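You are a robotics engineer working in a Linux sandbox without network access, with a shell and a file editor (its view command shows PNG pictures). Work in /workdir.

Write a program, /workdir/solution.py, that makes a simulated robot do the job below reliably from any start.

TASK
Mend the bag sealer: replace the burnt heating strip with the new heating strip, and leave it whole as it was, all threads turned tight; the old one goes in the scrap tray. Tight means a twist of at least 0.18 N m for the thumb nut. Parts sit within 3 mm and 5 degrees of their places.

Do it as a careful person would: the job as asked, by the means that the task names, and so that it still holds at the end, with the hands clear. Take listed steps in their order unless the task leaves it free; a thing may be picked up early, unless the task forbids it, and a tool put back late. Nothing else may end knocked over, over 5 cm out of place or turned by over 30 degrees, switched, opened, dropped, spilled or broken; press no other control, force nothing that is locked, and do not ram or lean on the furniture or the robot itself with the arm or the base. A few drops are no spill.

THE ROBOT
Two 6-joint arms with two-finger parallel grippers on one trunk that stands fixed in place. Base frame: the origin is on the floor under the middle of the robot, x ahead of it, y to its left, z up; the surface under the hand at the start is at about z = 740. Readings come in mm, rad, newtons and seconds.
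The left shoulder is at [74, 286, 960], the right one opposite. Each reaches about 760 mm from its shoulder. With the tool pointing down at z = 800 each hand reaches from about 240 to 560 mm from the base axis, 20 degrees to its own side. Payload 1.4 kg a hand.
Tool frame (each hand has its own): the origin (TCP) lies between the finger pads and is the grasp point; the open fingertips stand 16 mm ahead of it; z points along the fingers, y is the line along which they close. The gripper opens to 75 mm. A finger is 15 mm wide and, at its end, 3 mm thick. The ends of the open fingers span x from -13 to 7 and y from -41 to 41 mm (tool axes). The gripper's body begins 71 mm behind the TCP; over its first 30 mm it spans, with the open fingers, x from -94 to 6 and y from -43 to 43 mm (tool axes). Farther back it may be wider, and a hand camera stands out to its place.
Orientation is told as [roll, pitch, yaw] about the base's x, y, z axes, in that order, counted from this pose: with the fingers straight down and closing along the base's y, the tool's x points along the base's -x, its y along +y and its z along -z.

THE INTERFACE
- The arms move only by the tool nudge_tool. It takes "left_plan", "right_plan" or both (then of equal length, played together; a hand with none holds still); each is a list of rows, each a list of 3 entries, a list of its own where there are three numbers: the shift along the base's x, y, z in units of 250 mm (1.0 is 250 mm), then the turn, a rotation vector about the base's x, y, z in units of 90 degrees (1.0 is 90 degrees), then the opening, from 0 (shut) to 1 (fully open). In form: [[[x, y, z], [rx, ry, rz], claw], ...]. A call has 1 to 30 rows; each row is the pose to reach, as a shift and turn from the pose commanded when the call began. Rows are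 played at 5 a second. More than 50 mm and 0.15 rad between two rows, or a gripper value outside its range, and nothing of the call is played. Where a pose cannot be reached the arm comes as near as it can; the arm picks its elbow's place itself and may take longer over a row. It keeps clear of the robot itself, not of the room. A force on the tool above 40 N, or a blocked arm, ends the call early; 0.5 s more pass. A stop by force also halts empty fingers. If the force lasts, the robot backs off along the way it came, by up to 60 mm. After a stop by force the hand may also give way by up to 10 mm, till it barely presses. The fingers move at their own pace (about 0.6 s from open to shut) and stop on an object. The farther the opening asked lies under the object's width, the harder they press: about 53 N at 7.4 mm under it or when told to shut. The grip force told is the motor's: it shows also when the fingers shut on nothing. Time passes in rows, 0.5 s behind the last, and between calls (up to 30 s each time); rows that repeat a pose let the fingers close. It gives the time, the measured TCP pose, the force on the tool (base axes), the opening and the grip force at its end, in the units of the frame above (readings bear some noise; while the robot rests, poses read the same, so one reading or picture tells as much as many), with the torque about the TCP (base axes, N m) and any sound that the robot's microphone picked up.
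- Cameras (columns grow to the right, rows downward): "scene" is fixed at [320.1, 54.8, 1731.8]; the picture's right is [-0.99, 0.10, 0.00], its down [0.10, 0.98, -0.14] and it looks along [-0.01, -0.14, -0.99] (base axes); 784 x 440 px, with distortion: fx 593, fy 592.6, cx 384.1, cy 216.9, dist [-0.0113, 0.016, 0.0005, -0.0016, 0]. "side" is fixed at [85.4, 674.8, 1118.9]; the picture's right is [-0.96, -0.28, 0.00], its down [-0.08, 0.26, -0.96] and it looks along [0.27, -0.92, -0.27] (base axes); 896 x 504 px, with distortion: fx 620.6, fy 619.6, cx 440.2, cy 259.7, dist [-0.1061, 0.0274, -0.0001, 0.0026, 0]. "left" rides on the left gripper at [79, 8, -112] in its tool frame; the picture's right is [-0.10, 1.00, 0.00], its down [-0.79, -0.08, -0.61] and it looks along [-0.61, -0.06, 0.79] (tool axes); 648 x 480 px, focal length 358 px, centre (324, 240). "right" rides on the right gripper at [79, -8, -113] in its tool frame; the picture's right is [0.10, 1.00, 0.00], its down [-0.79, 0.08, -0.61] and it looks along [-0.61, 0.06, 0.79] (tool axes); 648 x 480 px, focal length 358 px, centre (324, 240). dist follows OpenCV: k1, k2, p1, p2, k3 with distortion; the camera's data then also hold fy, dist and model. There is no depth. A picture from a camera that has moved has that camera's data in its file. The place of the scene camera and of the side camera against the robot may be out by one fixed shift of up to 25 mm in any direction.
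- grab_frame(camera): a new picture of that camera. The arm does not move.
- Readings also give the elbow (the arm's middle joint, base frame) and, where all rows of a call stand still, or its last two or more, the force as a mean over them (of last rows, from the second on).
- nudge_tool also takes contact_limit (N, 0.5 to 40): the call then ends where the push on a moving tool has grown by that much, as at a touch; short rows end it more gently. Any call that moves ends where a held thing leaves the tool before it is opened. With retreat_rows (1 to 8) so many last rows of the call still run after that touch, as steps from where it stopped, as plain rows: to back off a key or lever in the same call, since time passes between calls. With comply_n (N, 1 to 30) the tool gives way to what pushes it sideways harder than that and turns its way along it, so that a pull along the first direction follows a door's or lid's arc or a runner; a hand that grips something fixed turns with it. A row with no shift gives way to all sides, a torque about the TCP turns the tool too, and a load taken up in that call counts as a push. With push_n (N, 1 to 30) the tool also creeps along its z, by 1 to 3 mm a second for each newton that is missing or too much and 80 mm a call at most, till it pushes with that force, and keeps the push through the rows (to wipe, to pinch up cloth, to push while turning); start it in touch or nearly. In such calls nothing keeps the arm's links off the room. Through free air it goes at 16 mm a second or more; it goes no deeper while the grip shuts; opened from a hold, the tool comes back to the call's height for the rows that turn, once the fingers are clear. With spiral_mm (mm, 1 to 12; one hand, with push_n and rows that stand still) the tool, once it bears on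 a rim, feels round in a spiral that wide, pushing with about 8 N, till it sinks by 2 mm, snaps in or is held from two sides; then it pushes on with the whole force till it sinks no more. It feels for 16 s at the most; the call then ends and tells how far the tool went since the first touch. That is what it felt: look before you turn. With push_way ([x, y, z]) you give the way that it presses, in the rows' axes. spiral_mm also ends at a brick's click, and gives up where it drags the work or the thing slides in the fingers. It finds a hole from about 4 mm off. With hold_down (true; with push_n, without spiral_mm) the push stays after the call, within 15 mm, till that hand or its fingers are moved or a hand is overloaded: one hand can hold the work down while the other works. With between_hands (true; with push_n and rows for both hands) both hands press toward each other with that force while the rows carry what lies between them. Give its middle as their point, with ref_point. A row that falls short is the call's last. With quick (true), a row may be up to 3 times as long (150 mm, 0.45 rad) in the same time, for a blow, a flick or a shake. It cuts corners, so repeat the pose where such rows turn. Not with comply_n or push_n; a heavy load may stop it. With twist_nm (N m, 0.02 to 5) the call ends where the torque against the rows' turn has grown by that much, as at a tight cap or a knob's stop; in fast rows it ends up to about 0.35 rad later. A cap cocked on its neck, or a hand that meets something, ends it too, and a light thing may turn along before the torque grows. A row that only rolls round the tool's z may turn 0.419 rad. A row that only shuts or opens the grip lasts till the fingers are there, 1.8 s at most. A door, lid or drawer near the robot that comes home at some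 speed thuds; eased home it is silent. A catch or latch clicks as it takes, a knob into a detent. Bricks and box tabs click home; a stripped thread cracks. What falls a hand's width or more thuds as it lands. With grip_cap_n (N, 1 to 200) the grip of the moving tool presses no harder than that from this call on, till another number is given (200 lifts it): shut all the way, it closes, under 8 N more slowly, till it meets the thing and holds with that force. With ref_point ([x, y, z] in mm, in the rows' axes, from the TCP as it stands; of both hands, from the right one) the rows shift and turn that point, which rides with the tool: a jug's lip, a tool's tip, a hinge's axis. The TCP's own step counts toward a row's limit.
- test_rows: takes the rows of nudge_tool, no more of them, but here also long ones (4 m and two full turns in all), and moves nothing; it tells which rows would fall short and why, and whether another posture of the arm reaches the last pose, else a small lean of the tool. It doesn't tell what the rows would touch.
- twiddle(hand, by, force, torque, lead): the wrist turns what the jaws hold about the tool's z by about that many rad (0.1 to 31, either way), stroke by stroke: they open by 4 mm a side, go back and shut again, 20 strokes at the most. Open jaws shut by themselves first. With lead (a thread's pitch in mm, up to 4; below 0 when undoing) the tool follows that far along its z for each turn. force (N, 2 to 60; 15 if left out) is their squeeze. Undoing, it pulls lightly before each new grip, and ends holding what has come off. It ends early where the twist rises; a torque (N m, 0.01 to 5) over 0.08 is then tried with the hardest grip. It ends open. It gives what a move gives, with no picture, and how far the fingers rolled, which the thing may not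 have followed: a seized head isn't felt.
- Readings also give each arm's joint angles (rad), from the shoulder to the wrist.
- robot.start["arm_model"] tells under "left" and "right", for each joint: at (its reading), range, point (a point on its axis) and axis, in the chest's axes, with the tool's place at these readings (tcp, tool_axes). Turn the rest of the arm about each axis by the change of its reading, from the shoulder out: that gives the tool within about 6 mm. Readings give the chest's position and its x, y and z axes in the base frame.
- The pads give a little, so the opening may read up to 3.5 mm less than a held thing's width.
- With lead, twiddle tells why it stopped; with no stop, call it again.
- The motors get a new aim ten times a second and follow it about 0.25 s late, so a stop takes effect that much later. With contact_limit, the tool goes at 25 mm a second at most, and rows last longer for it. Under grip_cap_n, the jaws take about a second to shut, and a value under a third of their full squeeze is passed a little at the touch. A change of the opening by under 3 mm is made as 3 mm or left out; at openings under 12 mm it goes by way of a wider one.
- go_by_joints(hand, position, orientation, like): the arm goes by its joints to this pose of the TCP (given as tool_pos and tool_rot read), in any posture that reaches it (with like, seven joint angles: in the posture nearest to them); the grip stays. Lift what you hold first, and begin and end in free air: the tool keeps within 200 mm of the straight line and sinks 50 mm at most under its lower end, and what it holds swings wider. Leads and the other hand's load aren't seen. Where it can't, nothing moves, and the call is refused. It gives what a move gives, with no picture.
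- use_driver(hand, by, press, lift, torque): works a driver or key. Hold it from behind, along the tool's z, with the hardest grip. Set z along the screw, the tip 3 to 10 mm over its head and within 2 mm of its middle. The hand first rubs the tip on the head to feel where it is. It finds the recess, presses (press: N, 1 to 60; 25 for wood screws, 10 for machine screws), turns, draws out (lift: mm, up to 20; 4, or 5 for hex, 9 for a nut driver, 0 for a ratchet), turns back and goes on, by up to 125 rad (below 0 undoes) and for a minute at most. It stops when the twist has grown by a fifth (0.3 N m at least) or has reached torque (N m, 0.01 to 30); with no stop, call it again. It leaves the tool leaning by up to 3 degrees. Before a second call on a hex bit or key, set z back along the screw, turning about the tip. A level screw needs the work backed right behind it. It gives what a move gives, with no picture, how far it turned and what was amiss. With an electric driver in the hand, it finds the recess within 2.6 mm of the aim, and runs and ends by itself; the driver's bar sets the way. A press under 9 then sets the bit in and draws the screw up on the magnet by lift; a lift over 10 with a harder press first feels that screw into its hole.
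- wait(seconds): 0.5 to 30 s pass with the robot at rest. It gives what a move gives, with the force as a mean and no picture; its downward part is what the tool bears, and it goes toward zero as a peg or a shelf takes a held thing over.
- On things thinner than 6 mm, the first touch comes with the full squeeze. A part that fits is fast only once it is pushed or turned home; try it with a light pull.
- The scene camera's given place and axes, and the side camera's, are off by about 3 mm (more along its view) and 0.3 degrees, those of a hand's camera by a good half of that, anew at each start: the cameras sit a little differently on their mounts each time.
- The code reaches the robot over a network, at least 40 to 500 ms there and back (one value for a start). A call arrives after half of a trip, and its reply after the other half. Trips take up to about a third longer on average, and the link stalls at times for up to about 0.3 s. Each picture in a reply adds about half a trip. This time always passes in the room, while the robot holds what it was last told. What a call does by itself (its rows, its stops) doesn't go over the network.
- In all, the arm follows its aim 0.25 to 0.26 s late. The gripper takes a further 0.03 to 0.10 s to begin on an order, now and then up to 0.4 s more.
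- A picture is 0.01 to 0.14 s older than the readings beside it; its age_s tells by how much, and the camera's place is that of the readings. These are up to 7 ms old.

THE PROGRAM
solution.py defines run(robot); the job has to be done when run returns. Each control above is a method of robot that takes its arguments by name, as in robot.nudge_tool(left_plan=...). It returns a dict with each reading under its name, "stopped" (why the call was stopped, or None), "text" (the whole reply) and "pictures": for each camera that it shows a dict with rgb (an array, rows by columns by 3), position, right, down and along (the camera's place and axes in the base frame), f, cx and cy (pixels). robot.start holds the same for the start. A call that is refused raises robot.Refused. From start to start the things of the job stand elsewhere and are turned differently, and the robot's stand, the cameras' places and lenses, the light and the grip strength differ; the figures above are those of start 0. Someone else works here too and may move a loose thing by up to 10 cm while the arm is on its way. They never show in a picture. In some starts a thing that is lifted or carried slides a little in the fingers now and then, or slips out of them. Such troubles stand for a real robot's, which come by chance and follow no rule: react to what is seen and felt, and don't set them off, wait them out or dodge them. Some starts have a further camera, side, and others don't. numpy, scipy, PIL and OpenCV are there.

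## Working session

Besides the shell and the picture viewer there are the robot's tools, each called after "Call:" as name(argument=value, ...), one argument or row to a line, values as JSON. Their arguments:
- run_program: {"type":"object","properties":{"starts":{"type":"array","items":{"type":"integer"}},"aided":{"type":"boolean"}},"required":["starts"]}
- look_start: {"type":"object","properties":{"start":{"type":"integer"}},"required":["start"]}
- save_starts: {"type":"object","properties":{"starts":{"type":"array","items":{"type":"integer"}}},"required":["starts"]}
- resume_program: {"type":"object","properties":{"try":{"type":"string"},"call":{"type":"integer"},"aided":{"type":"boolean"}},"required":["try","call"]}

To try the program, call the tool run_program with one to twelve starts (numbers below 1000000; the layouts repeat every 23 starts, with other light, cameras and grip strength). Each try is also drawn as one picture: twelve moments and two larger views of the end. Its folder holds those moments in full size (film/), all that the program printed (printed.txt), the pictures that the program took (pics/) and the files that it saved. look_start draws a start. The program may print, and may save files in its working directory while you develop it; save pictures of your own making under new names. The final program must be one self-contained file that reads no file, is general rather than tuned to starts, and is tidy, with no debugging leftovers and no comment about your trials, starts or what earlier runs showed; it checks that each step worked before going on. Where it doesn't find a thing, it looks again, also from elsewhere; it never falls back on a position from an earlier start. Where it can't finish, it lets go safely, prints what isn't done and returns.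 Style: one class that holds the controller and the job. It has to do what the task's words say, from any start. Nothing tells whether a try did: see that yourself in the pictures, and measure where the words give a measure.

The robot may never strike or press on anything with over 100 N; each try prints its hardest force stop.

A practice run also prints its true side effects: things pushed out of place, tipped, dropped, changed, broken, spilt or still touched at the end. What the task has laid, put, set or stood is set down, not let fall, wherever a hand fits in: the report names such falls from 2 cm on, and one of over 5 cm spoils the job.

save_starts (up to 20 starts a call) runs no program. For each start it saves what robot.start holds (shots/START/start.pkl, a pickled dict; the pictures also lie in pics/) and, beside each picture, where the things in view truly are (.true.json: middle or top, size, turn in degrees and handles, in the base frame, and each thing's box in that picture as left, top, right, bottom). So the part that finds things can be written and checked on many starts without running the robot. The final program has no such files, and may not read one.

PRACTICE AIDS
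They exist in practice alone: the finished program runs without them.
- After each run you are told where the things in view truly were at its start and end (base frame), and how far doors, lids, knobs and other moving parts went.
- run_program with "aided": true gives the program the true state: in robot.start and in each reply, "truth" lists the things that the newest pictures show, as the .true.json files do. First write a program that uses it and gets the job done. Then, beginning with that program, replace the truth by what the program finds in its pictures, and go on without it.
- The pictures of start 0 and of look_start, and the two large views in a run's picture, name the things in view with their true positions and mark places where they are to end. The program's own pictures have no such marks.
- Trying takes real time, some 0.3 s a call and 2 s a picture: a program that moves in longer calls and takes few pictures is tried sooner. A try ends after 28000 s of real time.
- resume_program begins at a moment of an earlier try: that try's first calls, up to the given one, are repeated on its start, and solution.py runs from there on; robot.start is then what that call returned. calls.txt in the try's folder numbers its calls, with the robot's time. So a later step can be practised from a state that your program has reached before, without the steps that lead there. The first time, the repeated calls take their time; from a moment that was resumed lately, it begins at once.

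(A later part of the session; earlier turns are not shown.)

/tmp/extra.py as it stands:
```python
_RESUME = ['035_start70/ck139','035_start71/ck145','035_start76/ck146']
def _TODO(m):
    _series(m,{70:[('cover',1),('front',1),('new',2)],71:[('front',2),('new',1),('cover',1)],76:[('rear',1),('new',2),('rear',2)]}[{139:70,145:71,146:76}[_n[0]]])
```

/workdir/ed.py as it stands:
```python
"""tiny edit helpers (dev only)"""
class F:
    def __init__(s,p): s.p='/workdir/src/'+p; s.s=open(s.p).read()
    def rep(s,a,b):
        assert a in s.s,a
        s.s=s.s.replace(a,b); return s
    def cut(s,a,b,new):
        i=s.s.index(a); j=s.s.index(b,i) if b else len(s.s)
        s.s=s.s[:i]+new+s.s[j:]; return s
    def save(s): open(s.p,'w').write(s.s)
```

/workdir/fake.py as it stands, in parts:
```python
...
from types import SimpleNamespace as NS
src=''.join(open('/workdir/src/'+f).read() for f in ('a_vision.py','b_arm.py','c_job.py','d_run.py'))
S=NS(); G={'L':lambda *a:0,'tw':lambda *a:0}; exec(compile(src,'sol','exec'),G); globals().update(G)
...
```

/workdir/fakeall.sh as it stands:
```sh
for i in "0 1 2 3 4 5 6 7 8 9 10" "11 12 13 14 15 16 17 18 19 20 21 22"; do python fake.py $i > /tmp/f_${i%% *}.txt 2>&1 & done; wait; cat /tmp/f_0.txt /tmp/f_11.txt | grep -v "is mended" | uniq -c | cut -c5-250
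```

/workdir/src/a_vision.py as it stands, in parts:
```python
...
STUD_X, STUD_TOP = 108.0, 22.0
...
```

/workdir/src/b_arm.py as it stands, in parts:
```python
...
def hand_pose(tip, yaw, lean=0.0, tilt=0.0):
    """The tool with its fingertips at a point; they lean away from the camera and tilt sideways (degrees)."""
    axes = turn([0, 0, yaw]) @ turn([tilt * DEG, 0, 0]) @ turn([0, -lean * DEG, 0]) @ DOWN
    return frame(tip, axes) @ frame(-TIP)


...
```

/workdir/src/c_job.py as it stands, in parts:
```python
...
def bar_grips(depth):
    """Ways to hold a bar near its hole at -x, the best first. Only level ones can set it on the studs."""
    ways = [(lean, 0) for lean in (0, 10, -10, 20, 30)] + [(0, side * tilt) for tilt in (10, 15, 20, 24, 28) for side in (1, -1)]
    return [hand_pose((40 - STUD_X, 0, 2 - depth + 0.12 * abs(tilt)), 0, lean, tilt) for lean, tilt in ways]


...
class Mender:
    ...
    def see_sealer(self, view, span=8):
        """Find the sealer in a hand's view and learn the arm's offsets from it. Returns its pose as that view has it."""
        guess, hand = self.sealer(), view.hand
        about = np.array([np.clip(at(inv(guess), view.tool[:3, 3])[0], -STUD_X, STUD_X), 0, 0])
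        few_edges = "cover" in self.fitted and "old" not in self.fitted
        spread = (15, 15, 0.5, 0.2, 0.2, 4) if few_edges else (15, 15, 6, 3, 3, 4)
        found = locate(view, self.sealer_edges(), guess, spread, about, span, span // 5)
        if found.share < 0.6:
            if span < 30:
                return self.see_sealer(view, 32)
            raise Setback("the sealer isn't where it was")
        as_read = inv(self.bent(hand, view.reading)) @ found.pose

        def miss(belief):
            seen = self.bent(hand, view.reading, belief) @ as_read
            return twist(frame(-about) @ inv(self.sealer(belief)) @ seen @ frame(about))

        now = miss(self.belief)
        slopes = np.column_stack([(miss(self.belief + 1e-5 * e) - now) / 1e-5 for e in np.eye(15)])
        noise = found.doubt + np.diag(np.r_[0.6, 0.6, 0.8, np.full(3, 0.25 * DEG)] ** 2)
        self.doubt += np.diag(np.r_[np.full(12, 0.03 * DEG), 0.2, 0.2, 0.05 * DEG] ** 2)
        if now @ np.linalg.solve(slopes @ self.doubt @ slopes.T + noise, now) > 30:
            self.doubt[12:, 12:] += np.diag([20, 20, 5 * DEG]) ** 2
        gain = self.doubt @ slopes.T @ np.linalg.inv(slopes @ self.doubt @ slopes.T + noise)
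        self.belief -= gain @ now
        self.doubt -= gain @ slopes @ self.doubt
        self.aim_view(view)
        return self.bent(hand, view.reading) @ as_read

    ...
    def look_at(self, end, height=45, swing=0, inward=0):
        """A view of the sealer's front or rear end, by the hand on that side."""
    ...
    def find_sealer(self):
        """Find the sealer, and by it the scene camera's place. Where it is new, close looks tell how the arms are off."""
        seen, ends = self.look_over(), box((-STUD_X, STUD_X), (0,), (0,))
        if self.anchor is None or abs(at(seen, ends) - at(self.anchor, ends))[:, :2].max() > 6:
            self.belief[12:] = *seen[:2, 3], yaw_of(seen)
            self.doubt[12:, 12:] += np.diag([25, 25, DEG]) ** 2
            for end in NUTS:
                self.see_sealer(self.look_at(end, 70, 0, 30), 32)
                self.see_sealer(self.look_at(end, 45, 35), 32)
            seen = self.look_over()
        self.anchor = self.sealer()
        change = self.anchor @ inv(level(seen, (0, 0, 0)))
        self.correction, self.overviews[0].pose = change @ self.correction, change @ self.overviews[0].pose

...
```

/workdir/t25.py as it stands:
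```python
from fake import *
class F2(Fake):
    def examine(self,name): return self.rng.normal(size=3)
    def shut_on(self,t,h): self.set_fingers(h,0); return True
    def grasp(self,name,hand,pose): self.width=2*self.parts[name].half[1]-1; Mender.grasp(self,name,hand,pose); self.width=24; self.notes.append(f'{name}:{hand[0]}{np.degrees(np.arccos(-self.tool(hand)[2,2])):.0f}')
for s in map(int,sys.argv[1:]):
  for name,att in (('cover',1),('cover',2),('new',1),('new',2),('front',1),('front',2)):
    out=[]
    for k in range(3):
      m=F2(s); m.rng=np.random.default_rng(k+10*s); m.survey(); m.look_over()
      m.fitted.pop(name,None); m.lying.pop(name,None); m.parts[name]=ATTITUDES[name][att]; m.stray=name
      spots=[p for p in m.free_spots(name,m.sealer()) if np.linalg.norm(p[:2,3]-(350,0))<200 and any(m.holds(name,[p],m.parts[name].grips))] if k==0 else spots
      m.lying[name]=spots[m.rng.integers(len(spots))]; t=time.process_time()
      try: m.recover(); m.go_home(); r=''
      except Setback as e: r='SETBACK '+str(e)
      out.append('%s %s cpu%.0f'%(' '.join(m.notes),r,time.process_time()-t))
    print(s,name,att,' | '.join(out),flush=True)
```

```bash
cd /workdir && python - <<'E'
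from ed import F
f=F('c_job.py')
f.rep("spread, about, span, span // 5)\n        if found.share < 0.6:","spread, about, span, min(span // 5, 8))\n        if found.share < 0.6:")
f.rep('''                self.see_sealer(self.look_at(end, 70, 0, 30), 32)
                self.see_sealer(self.look_at(end, 45, 35), 32)
''','''                self.see_sealer(self.look_at(end, 70, 15 * (self.tries % 3), 30 + 10 * (self.tries % 4)), 60)
                self.see_sealer(self.look_at(end, 45, 35 - 10 * (self.tries % 4)), 32)
''')
f.rep("hand_pose((40 - STUD_X, 0, 2 - depth","hand_pose((35 - STUD_X, 0, 2 - depth")
f.save()
E
grep -n "28 - thing.half" src/c_job.py; bash fakeall.sh | cut -c1-170; for l in 0 7 14; do python t25.py $l 2>&1 | cut -c1-200 | tail -8; done
```

```text
339:        about = (min(0, 28 - thing.half[0]), 0, 0)
  1 0 ok ->(315,10) ->(345,-275) cover:r0 ->(375,-95) old:r0 ->(326,146) new:r0 cover:r0 front:l25 rear:r10 t721 cpu5 leaf100
  1 1 ok ->(480,145) ->(300,-290) cover:r0 ->(390,85) old:l20 ->(383,282) new:r0 cover:r0 front:l15 rear:r0 t708 cpu6 leaf100
  1 2 ok ->(450,145) ->(345,-230) cover:r0 ->(345,-50) old:l10 ->(366,228) new:r0 cover:r0 front:l15 rear:r10 t709 cpu5 leaf97
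  1 3 ok ->(435,85) ->(255,-275) cover:r0 ->(285,-350) old:r0 ->(375,-80) old:l0 ->(377,194) new:r0 cover:r0 front:l20 rear:r10 t749 cpu8 leaf102
  1 4 ok ->(390,160) ->(300,-260) cover:r0 ->(345,-20) old:l0 ->(344,268) new:r0 cover:r0 front:l15 rear:r0 t704 cpu6 leaf999
  1 5 ok ->(375,160) ->(345,-215) cover:r0 ->(345,-35) old:l0 ->(391,277) new:r0 cover:r0 front:l15 rear:r10 t713 cpu6 leaf97
  1 6 ok ->(405,25) ->(375,-65) cover:r0 ->(240,190) old:r0 ->(300,-125) old:l0 ->(438,143) new:r0 cover:r0 front:l25 rear:r0 t735 cpu10 leaf138
  1 7 ok ->(345,25) ->(495,-305) cover:r0 ->(390,-50) old:r0 ->(364,136) new:r0 cover:r0 front:r15 rear:r0 t681 cpu5 leaf23
  1 8 ok ->(435,160) ->(330,-245) cover:r0 ->(405,-230) old:l10 ->(383,276) new:r0 cover:r0 front:l15 rear:r15 t711 cpu9 leaf999
  1 9 ok new:r24 ->(270,-155) ->(405,250) ->(255,-380) cover:r0 ->(375,55) old:r0 ->(326,144) new:r0 cover:r0 front:l15 rear:r10 t739 cpu7 leaf105
  1 10 ok ->(330,-35) ->(300,-365) cover:r0 ->(405,55) old:r0 ->(390,-260) old:r30 ->(396,159) new:r0 cover:r0 front:r15 rear:r15 t712 cpu8 leaf999
  1 11 ok ->(315,55) ->(345,-320) cover:r0 ->(330,-125) old:l10 ->(361,200) new:r0 cover:r0 front:l15 rear:r15 t691 cpu6 leaf107
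  1 12 ok ->(360,55) ->(345,-20) cover:r0 ->(525,-110) old:r0 ->(319,157) new:r0 cover:r0 front:l15 rear:r0 t692 cpu9 leaf46
  1 13 ok ->(405,100) ->(390,-260) cover:r0 ->(360,-65) old:l20 ->(385,193) new:r0 cover:r0 front:l15 rear:r15 t699 cpu5 leaf94
  1 14 ok ->(480,40) ->(345,-275) cover:r0 ->(225,-215) old:r0 ->(420,-5) old:l0 ->(406,271) new:r0 cover:r0 front:l35 rear:r0 t758 cpu7 leaf999
  1 15 ok ->(330,-5) ->(240,-380) cover:r0 ->(420,70) old:r0 ->(348,146) new:r0 cover:r0 front:r15 rear:r10 t707 cpu6 leaf134
  1 16 ok ->(480,70) ->(390,-320) cover:r0 ->(345,-140) old:r0 ->(338,145) new:r0 cover:r0 front:l15 rear:r15 t683 cpu6 leaf78
  1 17 ok ->(315,115) ->(345,-200) cover:r0 ->(300,-260) old:l0 ->(461,255) new:r0 cover:r0 front:l15 rear:r10 t730 cpu9 leaf999
  1 18 ok ->(435,-5) ->(360,-365) cover:r0 ->(345,-185) old:r0 ->(336,150) new:r0 cover:r0 front:r15 rear:r15 t694 cpu6 leaf999
  1 19 ok ->(480,-5) ->(300,-410) cover:r0 ->(360,-200) old:r0 ->(361,126) new:r0 cover:r0 front:r15 rear:r10 t702 cpu5 leaf67
  1 20 ok ->(450,-35) ->(420,-335) cover:r0 ->(240,-155) old:r0 ->(405,25) old:l0 ->(433,180) new:r0 cover:r0 front:r30 rear:r15 t739 cpu7 leaf999
  1 21 ok ->(285,40) ->(390,-275) cover:r0 ->(375,-95) old:r0 ->(347,146) new:r0 cover:r0 front:l15 rear:r10 t703 cpu5 leaf71
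  1 22 ok ->(330,70) ->(345,-275) cover:r0 ->(330,145) old:r0 ->(375,-95) old:l0 ->(338,276) new:r0 cover:r0 front:l15 rear:r10 t746 cpu8 leaf82
0 cover 1 cover:r0 ->(300,-5)  cpu1 | cover:r0 ->(300,-5)  cpu1 | cover:r0 ->(300,-5)  cpu1
0 cover 2 cover:r10 ->(300,-5)  cpu1 | cover:r0 ->(300,-5)  cpu1 | cover:r0 ->(300,-5)  cpu1
0 new 1 new:r0 ->(300,-5)  cpu1 | new:r0 ->(300,-5)  cpu1 | new:r10 ->(300,-5)  cpu1
0 new 2 new:r0 ->(300,-5)  cpu1 | new:r0 ->(300,-5)  cpu1 | new:r0 ->(300,-5)  cpu1
0 front 1 front:r25 ->(225,40)  cpu1 | front:r25 ->(375,-50)  cpu1 | front:r10 ->(225,10)  cpu1
0 front 2 front:r30 ->(338,-20)  cpu0 | front:r40 ->(370,-60)  cpu0 | front:r30 ->(340,-45)  cpu0
7 cover 1 cover:r0 ->(420,-20)  cpu1 | cover:r0 ->(420,-20)  cpu1 | cover:r0 ->(420,-20)  cpu1
7 cover 2 cover:r0 ->(420,-20)  cpu1 | cover:r0 ->(420,-20)  cpu1 | cover:r0 ->(420,-20)  cpu1
7 new 1 new:r10 ->(405,-35)  cpu1 | new:r0 ->(405,-35)  cpu1 | new:r0 ->(405,-35)  cpu1
7 new 2 new:r0 ->(405,-35)  cpu1 | new:r0 ->(405,-35)  cpu1 | new:r0 ->(405,-35)  cpu1
7 front 1 front:r25 ->(345,-84)  cpu1 | front:l25 ->(465,25)  cpu1 | front:l25 ->(353,-42)  cpu1
7 front 2 front:l40 ->(350,-45)  cpu0 | front:r40 ->(240,-478)  cpu2 | front:r40 ->(240,-478)  cpu2
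14 cover 1 cover:r0 ->(375,145)  cpu1 | cover:r0 ->(375,145)  cpu1 | cover:l10 ->(450,10)  cpu1
14 cover 2 cover:l0 ->(330,145)  cpu1 | cover:l0 ->(330,145)  cpu1 | cover:l10 ->(330,145)  cpu1
14 new 1 new:r10 ->(405,130)  cpu1 | new:l0 ->(330,145)  cpu1 | new:r0 ->(405,130)  cpu1
14 new 2 new:r0 ->(405,130)  cpu1 | new:r0 ->(405,130)  cpu1 | new:r0 ->(405,130)  cpu1
14 front 1 front:l10 ->(307,137)  cpu1 | front:l10 ->(364,160)  cpu1 | front:l10 ->(435,6)  cpu1
14 front 2 front:r40 ->(255,-282)  cpu3 | front:r40 ->(323,145)  cpu0 | front:r40 ->(225,-267)  cpu1
```

```bash
cd /workdir && cat build.sh && wc -l src/*.py && ./build.sh && wc -l solution.py && python3 -c "import ast;ast.parse(open('solution.py').read())"
```

```text
#!/bin/bash
# build.sh [final | extra.py]
cd /workdir
cat src/a_vision.py src/b_arm.py src/c_job.py src/d_run.py > solution.py
if [ "$1" != final ]; then cat src/z_dev.py $1 >> solution.py; fi
python -m py_compile solution.py
  423 src/a_vision.py
   87 src/b_arm.py
 1052 src/c_job.py
   86 src/d_run.py
  155 src/z_dev.py
 1803 total
1803 solution.py
```

```bash
cd /workdir && cat src/a_vision.py
```

```text
"""Replace the heating strip of an impulse bag sealer with two soft arms.

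Poses are 4 x 4 matrices in the base frame, in mm. A part's own frame lies in the
middle of its top face, x along the part; the sealer's lies on its rail, x away from
the hinge.
"""
from contextlib import suppress
from functools import partial
from itertools import chain, product
from types import SimpleNamespace

import cv2
import numpy as np
from scipy.spatial.transform import Rotation

DEG = np.pi / 180
UP = np.array([0.0, 0.0, 1.0])

# Sizes of the things.
TABLE = 740.0
RAIL = 77.0                  # the sealer's rail over the table
STUD_X, STUD_TOP = 108.0, 22.0
PITCH, THREAD = 0.8, 5.2     # a nut comes off its thread this high over its seat

# Weights of red, green, blue and the brightest of them that are higher inside an edge than outside it.
METAL, BLUE, BRASS, BROWN = (1, 0, -0.5, 0), (-1, 0, 1, 0), (0.5, 0.5, -1, 0), (1, 0, -1, 0)
CREAM, RIBBON, EYELET, DARK = (1, 0.3, -1, 0), (-1, -0.3, 1, 0), (0, 0, -1, 0), (0, 0, 0, -1)
ANY = (0, 0, 0, 0)           # an edge that may show as any change of colour


# ---------------------------------------------------------------- geometry

def turn(vector):
    return cv2.Rodrigues(np.array(vector, float))[0]


def turn_of(matrix):
    return Rotation.from_matrix(matrix).as_rotvec()


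def frame(point=(0, 0, 0), axes=None):
    pose = np.eye(4)
    pose[:3, 3] = point
    if axes is not None:
        pose[:3, :3] = axes
    return pose


def flat(point, yaw):
    return frame(point, turn([0, 0, yaw]))


def inv(pose):
    return frame(-pose[:3, :3].T @ pose[:3, 3], pose[:3, :3].T)


def at(pose, points):
    return np.asarray(points, float) @ pose[:3, :3].T + pose[:3, 3]


def twist(pose):
    return np.r_[pose[:3, 3], turn_of(pose[:3, :3])]


def yaw_of(pose):
    return np.arctan2(pose[1, 0], pose[0, 0])


def level(pose, about):
    """The level pose that agrees with a slightly tilted one at a point of its own."""
    return flat(at(pose, about), yaw_of(pose)) @ frame(np.negative(about))


def wrap(angle):
    return (angle + np.pi) % (2 * np.pi) - np.pi


def ramp(value, low, high):
    return np.clip((value - low) / (high - low), 0, 1).astype(np.float32)


def box(xs, ys, zs):
    return np.array([(x, y, z) for x in xs for y in ys for z in zs], float)


def drum(x, radius, zs):
    return np.array([(x + radius * np.cos(a), radius * np.sin(a), z)
                     for a in np.arange(12) * 30 * DEG for z in zs])


# ---------------------------------------------------------------- pictures

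def make_view(picture):
    """A picture with its colour cast and brightness evened out, and its camera."""
    rgb = np.asarray(picture["rgb"], np.float32)
    some = rgb[::4, ::4].reshape(-1, 3)
    some = some[(np.ptp(some, axis=1) < 0.25 * some.max(1)) & (some.max(1) < 245)]
    grey = np.median(some[some.sum(1) >= np.median(some.sum(1))], axis=0)
    rgb = cv2.GaussianBlur(rgb * (160 / grey).astype(np.float32), (0, 0), 0.7)
    axes = np.column_stack([picture["right"], picture["down"], picture["along"]])
    return SimpleNamespace(
        rgb=rgb, tones=np.dstack([rgb, rgb.max(-1)]),
        pose=frame(picture["position"], Rotation.from_matrix(axes).as_matrix()),
        focal=np.array([picture["f"], picture.get("fy", picture["f"])]),
        centre=np.array([picture["cx"], picture["cy"]]) - 0.5,
        dist=picture.get("dist"), blind=np.pad(np.zeros(np.subtract(rgb.shape[:2], 12), np.uint8), 6, constant_values=1))


def project(view, points):
    local = at(inv(view.pose), points)
    xy = local[..., :2] / np.maximum(local[..., 2:], 1.0)
    if view.dist is not None:
        k1, k2, p1, p2, k3 = view.dist
        xy = np.clip(xy, -1.3, 1.3)
        x, y, r2 = xy[..., 0], xy[..., 1], (xy ** 2).sum(-1)
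        gain = 1 + k1 * r2 + k2 * r2 ** 2 + k3 * r2 ** 3
        xy = np.stack([x * gain + 2 * p1 * x * y + p2 * (r2 + 2 * x * x),
                       y * gain + 2 * p2 * x * y + p1 * (r2 + 2 * y * y)], -1)
    return view.centre + view.focal * xy


def sample(image, pixels, outside=0, how=cv2.INTER_LINEAR):
    pixels = np.clip(pixels, -99, 9999).astype(np.float32)
    return cv2.remap(image, pixels[..., 0], pixels[..., 1], how, borderValue=(outside,) * 4)


def covered(mask, pixels, outside=True):
    return sample(mask, pixels, int(outside), cv2.INTER_NEAREST) > 0


def shade(view, hulls, margin=2):
    """The pixels that the given convex bodies cover."""
    mask = np.zeros_like(view.blind)
    for points in hulls:
        corners = np.clip(project(view, points), -9999, 9999).round().astype(np.int32)
        cv2.fillConvexPoly(mask, cv2.convexHull(corners), 1)
    return cv2.dilate(mask, np.ones((2 * margin + 1,) * 2, np.uint8))


def finger_hulls(width):
    """Points around each finger and the gripper's body, in the tool frame."""
    finger = np.array([(7, 0, 16), (-3, 0, 16), (7, 3, 16), (-3, 3, 16), (-55, 0, -32), (-55, 14, -32),
                       (7, 0, -60), (7, 38, -58), (7, 30, -36), (-60, 0, -60), (-60, 38, -58)], float)
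    finger[:, 1] += width / 2
    return [finger, finger * (1, -1, 1), box((-94, 8), (-62, 62), (-90, -60))]


def colours(rgb):
    """How much each pixel looks like each material, from 0 to 1."""
    r, g, b = np.moveaxis(rgb, -1, 0)
    red, yellow, blue, light = (r - g) / (r + 10), (g - b) / (g + 10), (b - r) / (b + 10), (r + g + b) / 3
    peak, tint = rgb.max(-1), np.ptp(rgb, axis=-1) / (light + 25)
    grey, ground = ramp(tint, 0.34, 0.22), cv2.morphologyEx(peak, cv2.MORPH_CLOSE, np.ones((11, 11), np.uint8))
    return dict(
        blue=ramp(blue, 0.22, 0.42) * ramp(b - g, 0, 10),
        steel=ramp(blue, 0.03, 0.08) * ramp(blue, 0.42, 0.3) * ramp(b - g, 0, 5),
        red=ramp(red, 0.36, 0.48),
        green=ramp((g - r) / (g + 10), 0.2, 0.35) * ramp(g - b, 0, 10),
        brown=ramp(red, 0.08, 0.16) * ramp(red, 0.48, 0.4) * ramp(yellow, 0.08, 0.18),
        brass=ramp(yellow, 0.1, 0.3) * ramp(red, 0.3, 0.22) * ramp(red, -0.08, 0.0),
        cream=ramp(light / (cv2.blur(light, (11, 11)) + 1), 1.0, 1.2) * ramp(light, 100, 130) * grey,
        dark=ramp(light, 125, 90) * grey,
        burnt=ramp(peak / (ground + 1), 0.88, 0.68) * ramp(tint, 0.5, 0.32),
        table=ramp(light, 80, 110) * grey)


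def top_view(view, height, middle, half, cell):
    """The level plane at that height seen from above: places, colours, and what is seen."""
    xs, ys = (m + np.arange(-h, h + 1e-6, cell) for m, h in zip(middle, np.broadcast_to(half, 2)))
    places = np.stack([*np.meshgrid(xs, ys, indexing="ij"), np.full((len(xs), len(ys)), height)], -1)
    pixels = project(view, places)
    return places, colours(sample(view.rgb, pixels)), ~covered(view.blind, pixels)


def distinct(tried, about, apart):
    """Of many (score, pose), the best three poses that don't lie together."""
    best = []
    for _, pose in sorted(tried, key=lambda entry: -entry[0]):
        if len(best) < 3 and all(np.linalg.norm(at(pose, about) - at(other, about)) > apart for other in best):
            best.append(pose)
    return best


def search(view, pattern, height, middle, half, yaws):
    """The few places where a flat pattern fits well, the best one first."""
    cell, size = pattern.cell, pattern.size // pattern.cell * pattern.cell
    places, maps, seen = top_view(view, height, middle[:2], np.add(half, size), cell)
    seen = seen.astype(np.float32)
    u, v = np.meshgrid(*[np.arange(-size, size + 1e-6, cell)] * 2, indexing="ij")
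    tried = []
    for yaw in yaws:
        x, y = u * np.cos(yaw) + v * np.sin(yaw), v * np.cos(yaw) - u * np.sin(yaw)
        score = 0
        for name, weight, zone in pattern.zones:
            inside = zone(x, y).astype(np.float32)
            there, shown = (cv2.matchTemplate(image, inside / inside.sum(), cv2.TM_CCORR) for image in (maps[name] * seen, seen))
            score = score + weight * (there + 0.1 * (weight < 0)) / (shown + 0.1) * 1.1
        for _ in range(3):
            i, j = np.unravel_index(score.argmax(), score.shape)
            tried.append((score[i, j], flat(places[i + len(u) // 2, j + len(u) // 2], yaw)))
            score[max(i - 15, 0):i + 15, max(j - 15, 0):j + 15] = -1
    return distinct([entry for entry in tried if entry[0] > 0.3], (0, 0, 0), 20)


def patch(a, b, x0=0):
    return lambda x, y: (abs(x - x0) <= a) & (abs(y) <= b)


def disc(radius):
    return lambda x, y: np.hypot(x, y) <= radius


def border(inner, outer):
    return lambda x, y: outer(x, y) & ~inner(x, y)


def slab(colour, a, b, rim, cell):
    """The pattern of a rectangle of one colour. A pattern's zones are (colour, weight, which x, y)."""
    return SimpleNamespace(cell=cell, size=np.hypot(a, b) + 2 * rim, zones=[
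        (colour, 1, patch(a, b)), (colour, -0.7, border(patch(a, b + cell), patch(a, b + rim))),
        (colour, -0.3, border(patch(a + cell, b), patch(a + 2 * rim, b)))])


PATTERNS = dict(
    sealer=SimpleNamespace(cell=4, size=190, zones=[
        ("blue", 0.7, border(patch(140, 17), patch(130, 32))), ("blue", 0.3, patch(28, 25, -157)),
        ("blue", -0.7, patch(126, 15)), ("blue", -0.3, patch(12, 40, 152))]),
    spares=slab("green", 160, 55, 16, 4), scrap=slab("red", 160, 55, 16, 4),
    new=slab("cream", 118, 6, 12, 2.5), old=slab("burnt", 118, 6, 12, 2.5), cover=slab("brown", 92, 11, 12, 3),
    nut=SimpleNamespace(cell=1.5, size=30, zones=[
        ("dark", 0.7, border(disc(7), disc(12))), ("brass", 0.3, disc(5)), ("dark", -0.8, border(disc(19), disc(28)))]))


# ---------------------------------------------------------------- models of edges
#
# An edge sample is (point, tangent, colour, radius of a rounded edge). Seen from the camera, the
# inside lies on the left of the tangent. A model takes the camera's place in the thing's frame
# and lists (edge samples, convex bodies that may hide them).

def line(start, end, colour, step=3.0, radius=0.0):
    start, end = np.array(start, float), np.array(end, float)
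    length = np.linalg.norm(end - start)
    count = max(2, int(length / step))
    return np.array([[*start + (end - start) * (i + 0.5) / count, *(end - start) / length, *colour, radius]
                     for i in range(count)])


def outline(a, b, z, colour):
    return np.vstack([line((1 - a, -b, z), (a - 1, -b, z), colour), line((a, 0.7 - b, z), (a, b - 0.7, z), colour, 1.3),
                      line((a - 1, b, z), (1 - a, b, z), colour), line((-a, b - 0.7, z), (-a, 0.7 - b, z), colour, 1.3)])


def ring(x, z, radius, colour, count=24):
    return np.array([[x + radius * np.cos(a), radius * np.sin(a), z, -np.sin(a), np.cos(a), 0, *colour, 0]
                     for a in np.arange(count) * 2 * np.pi / count])


def silhouette(edges, eye, depth):
    """The edges of a top face, with those whose wall the camera sees moved to the wall's foot."""
    edges = edges.copy()
    edges[np.cross(edges[:, 3:6], eye - edges[:, :3])[:, 2] < 0, 2] -= depth
    return edges


def nut_model(eye):
    return [(np.vstack([ring(0, 0.4, 5.3, BRASS), ring(0, 0.4, 2.6, DARK, 12),
                        silhouette(ring(0, 0, 12.7, DARK, 36), eye, 14)]), [])]


def new_strip_model(eye):
    return [(np.vstack([outline(118, 7.04, 0, CREAM), outline(100, 1.85, 0.1, RIBBON),
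                        *[ring(x, 0.1, 6.1, EYELET) for x in (-STUD_X, STUD_X)]]), [])]


def old_strip_model(eye):
    return [(np.vstack([silhouette(outline(118, 7, 0, DARK), eye, 9),
                        *[ring(x, 0.1, 6, BRASS) for x in (-STUD_X, STUD_X)]]), [])]


def cover_model(eye):
    return [(outline(92.7, 11.56, 0.3, BROWN), [])]


def contour_model(corners, colour):
    """The bare outline of a convex body."""
    def model(eye):
        rays = (corners - eye)[:, :2] / np.maximum(eye[2] - corners[:, 2:], 1.0)
        path = corners[cv2.convexHull(rays.astype(np.float32), returnPoints=False)[:, 0]]
        return [(np.vstack([line(start, end, colour, max(1.3, np.linalg.norm(end - start) / 80))
                            for start, end in zip(path, np.roll(path, -1, axis=0))]), [])]
    return model


def sealer_model(bar, nuts, untouched):
    """bar: the part that lies uppermost on the rail, if any; nuts: the top of each end's nut, or None.

    The cover has play on its studs, so its edges count only while it is untouched.
    """
    def model(eye):
        hiding = [drum(end * STUD_X, 13.5, (top - 14, top)) if top else drum(end * STUD_X, 3, (0, STUD_TOP))
                  for end, top in nuts.items()]
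        groups = [(outline(92.7, 11.56, 12.3, BROWN), hiding)] if bar == "cover" and untouched else []
        foot = {None: 0, "cover": 12}.get(bar, 9)
        for end, top in nuts.items():
            low, high = (end * STUD_X, 0, foot + 1.5), (end * STUD_X, 0, STUD_TOP - 1)
            groups.append((ring(end * STUD_X, top + 0.4, 5.3, BRASS) if top else
                           np.vstack([line(low, high, BRASS, 1.2, 2.35), line(high, low, BRASS, 1.2, 2.35)]), []))
        if bar:
            hiding = hiding + [box((-123, 123), (-12.5, 12.5) if bar == "cover" else (-7.5, 7.5), (1, foot))]
        rims = [line((-150 if side < 0 else 120, 36.5 * side, -8), (120 if side < 0 else -150, 36.5 * side, -8), BLUE, 5, 6)
                for side in (-1, 1) if eye[1] * side < 42]
        if eye[0] < 130:
            rims.append(line((126, -32, -8), (126, 32, -8), BLUE, 4, 6))
        return groups + [(outline(126, 17, 0, METAL), hiding),
                         (np.vstack(rims), hiding + [box((-195, -150), (-30, 30), (0, 50))])]
    return model


def finger_model(width):
    y = width / 2
    sides = [((-4, y, 15), (-18.4, y, -1), 1.2), ((7, y + 5.2, -1), (7, y + 2.6, 13), 1.2),
             ((7, y + 2.2, 13.9), (7, y + 0.4, 13.9), 0.4)]
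    edges = [line(*np.multiply((start, end), (1, side, 1))[::side], DARK, step)
             for start, end, step in sides for side in (1, -1)]
    return lambda eye: [(np.vstack(edges), [])]


# ---------------------------------------------------------------- fitting a model to a picture

def lay_out(view, model, pose):
    """A model's edge samples in the picture: pixels, outward normals and which ones can be seen."""
    groups = model(at(inv(pose), view.pose[:3, 3]))
    edges = np.vstack([group for group, _ in groups])
    points = at(pose, edges[:, :3])
    pixels = project(view, points)
    along = project(view, points + 0.5 * edges[:, 3:6] @ pose[:3, :3].T) - pixels
    normal = along[:, ::-1] * (-1, 1) / (np.linalg.norm(along, axis=1, keepdims=True) + 1e-9)
    bulge = normal * edges[:, 10:] * view.focal[0] / np.maximum(at(inv(view.pose), points)[:, 2:], 1.0)
    pixels, first, free = pixels + bulge, 0, []
    for group, hulls in groups:
        mask = shade(view, [at(pose, hull) for hull in hulls])
        free.append(~covered(mask, pixels[None, first:first + len(group)], False)[0])
        first += len(group)
    return SimpleNamespace(points=edges[:, :3], colours=edges[:, 6:10], pixels=pixels, normal=normal, bulge=bulge,
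                           free=np.concatenate(free), ends=abs(edges[:, 3]) < 0.9)


def contrast(drop, weights):
    """How strongly an edge of some colour shows in a drop of the tones across it."""
    return (drop * weights).sum(-1) if weights.any() else abs(drop).max(-1)


def balance(found, shown, ends):
    """The share of the visible edges that were found, the long ones and the ends counting alike."""
    return sum((found * shown * kind).sum(-1) / ((shown * kind).sum(-1) + 3) for kind in (ends, ~ends)) / 2


def hunt(view, model, guess, span, swing, about):
    """The best few places of a model on a grid of shifts and turns in its own plane."""
    edges = lay_out(view, model, guess)
    step = max(1.2, np.linalg.norm(at(guess, about) - view.pose[:3, 3]) / view.focal[0] * 3, span / 20)
    shifts = np.arange(-(span // step), span // step + 1) * step
    grid = np.array([(x, y, 0) for x in shifts for y in shifts])
    soft = cv2.GaussianBlur(view.tones, (0, 0), 1.3)
    slopes = [cv2.Sobel(soft, cv2.CV_32F, *order, scale=1 / 8) for order in ((1, 0), (0, 1))]
    tried = []
    for yaw in np.arange(-swing, swing + 0.1, 1.0) * DEG:
        pose = guess @ frame(about, turn([0, 0, yaw])) @ frame(-about)
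        pixels = project(view, at(pose, edges.points + grid[:, None])) + edges.bulge
        fall = contrast(-sum(sample(slope, pixels) * edges.normal[:, k, None] for k, slope in enumerate(slopes)), edges.colours)
        scores = balance(ramp(fall, 1, 6), edges.free & ~covered(view.blind, pixels), edges.ends)
        tried += [(scores[i], pose @ frame(grid[i])) for i in np.argsort(-scores)[:12]]
    return distinct(tried, about, 3)


def find_edges(view, edges, reach):
    """How far along its normal each sample's edge lies in the picture, and how sharp it is."""
    steps = np.arange(-reach - 1.5, reach + 1.6, 0.5)
    across = edges.pixels[:, None] + edges.normal[:, None] * steps[:, None]
    along = edges.normal[:, None, ::-1] * (1, -1)
    profile = sum(sample(view.tones, across + k * along, how=cv2.INTER_CUBIC) for k in (-1, 0, 1)) / 3
    fall, steps = contrast(profile[:, :-2] - profile[:, 2:], edges.colours[:, None]), steps[1:-1]
    peak = 1 + np.argmax((fall * np.exp(-0.3 * (steps / reach) ** 2))[:, 1:-1], axis=1)
    before, top, after = (fall[np.arange(len(peak)), peak + k] for k in (-1, 0, 1))
    offset = steps[peak] + 0.25 * np.clip((before - after) / np.minimum(before - 2 * top + after, -1e-6), -2, 2)
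    return offset, np.where(top >= np.maximum(before, after) - 0.3, top, 0)


def fit(view, model, guess, spread, about, start, reaches=(6, 4, 3, 2, 2)):
    """Move a model from start till its edges lie on the picture's, held to guess as spread says."""
    def moved(change):
        return guess @ frame(about + change[:3], turn(change[3:])) @ frame(-about)

    def across(change):
        return (project(view, at(moved(change), edges.points)) * edges.normal).sum(1)

    spread = np.array(spread) * (1, 1, 1, DEG, DEG, DEG)
    change = twist(frame(-about) @ inv(guess) @ start @ frame(about))
    for reach in reaches:
        edges = lay_out(view, model, moved(change))
        offset, sharp = find_edges(view, edges, reach)
        shown = edges.free & ~covered(view.blind, edges.pixels[None])[0]
        now = across(change)
        slopes = np.column_stack([(across(change + 1e-4 * e) - now) / 1e-4 for e in np.eye(6)])
        for softness in (0.6, 0.3, 0.2, 0.2):
            miss = across(change) - now - offset
            weight = shown * ramp(sharp, 3, 10) / (1 + (miss / (softness * reach)) ** 2) ** 2 / (0.3 * reach) ** 2
            stiffness = slopes.T @ (slopes * weight[:, None]) + np.diag(spread ** -2)
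            change = change - np.linalg.solve(stiffness, slopes.T @ (weight * miss) + change / spread ** 2)
    good = shown & (sharp > 4) & (abs(miss) < 0.9)
    return SimpleNamespace(pose=moved(change), doubt=np.linalg.inv(stiffness),
                           share=balance(good, shown, edges.ends), visible=shown.mean())


def locate(view, model, guess, spread, about=(0, 0, 0), span=0, swing=0):
    """Find a model near a guess.

    spread: how far the guess may be off along and about its own axes (mm and degrees, turning
    about the given point); span and swing: how far to search for it in its plane.
    """
    about = np.array(about, float)
    starts = [guess] + (hunt(view, model, guess, span, swing, about) if span else [])
    return max((fit(view, model, guess, spread, about, start) for start in starts), key=lambda found: found.share)
```

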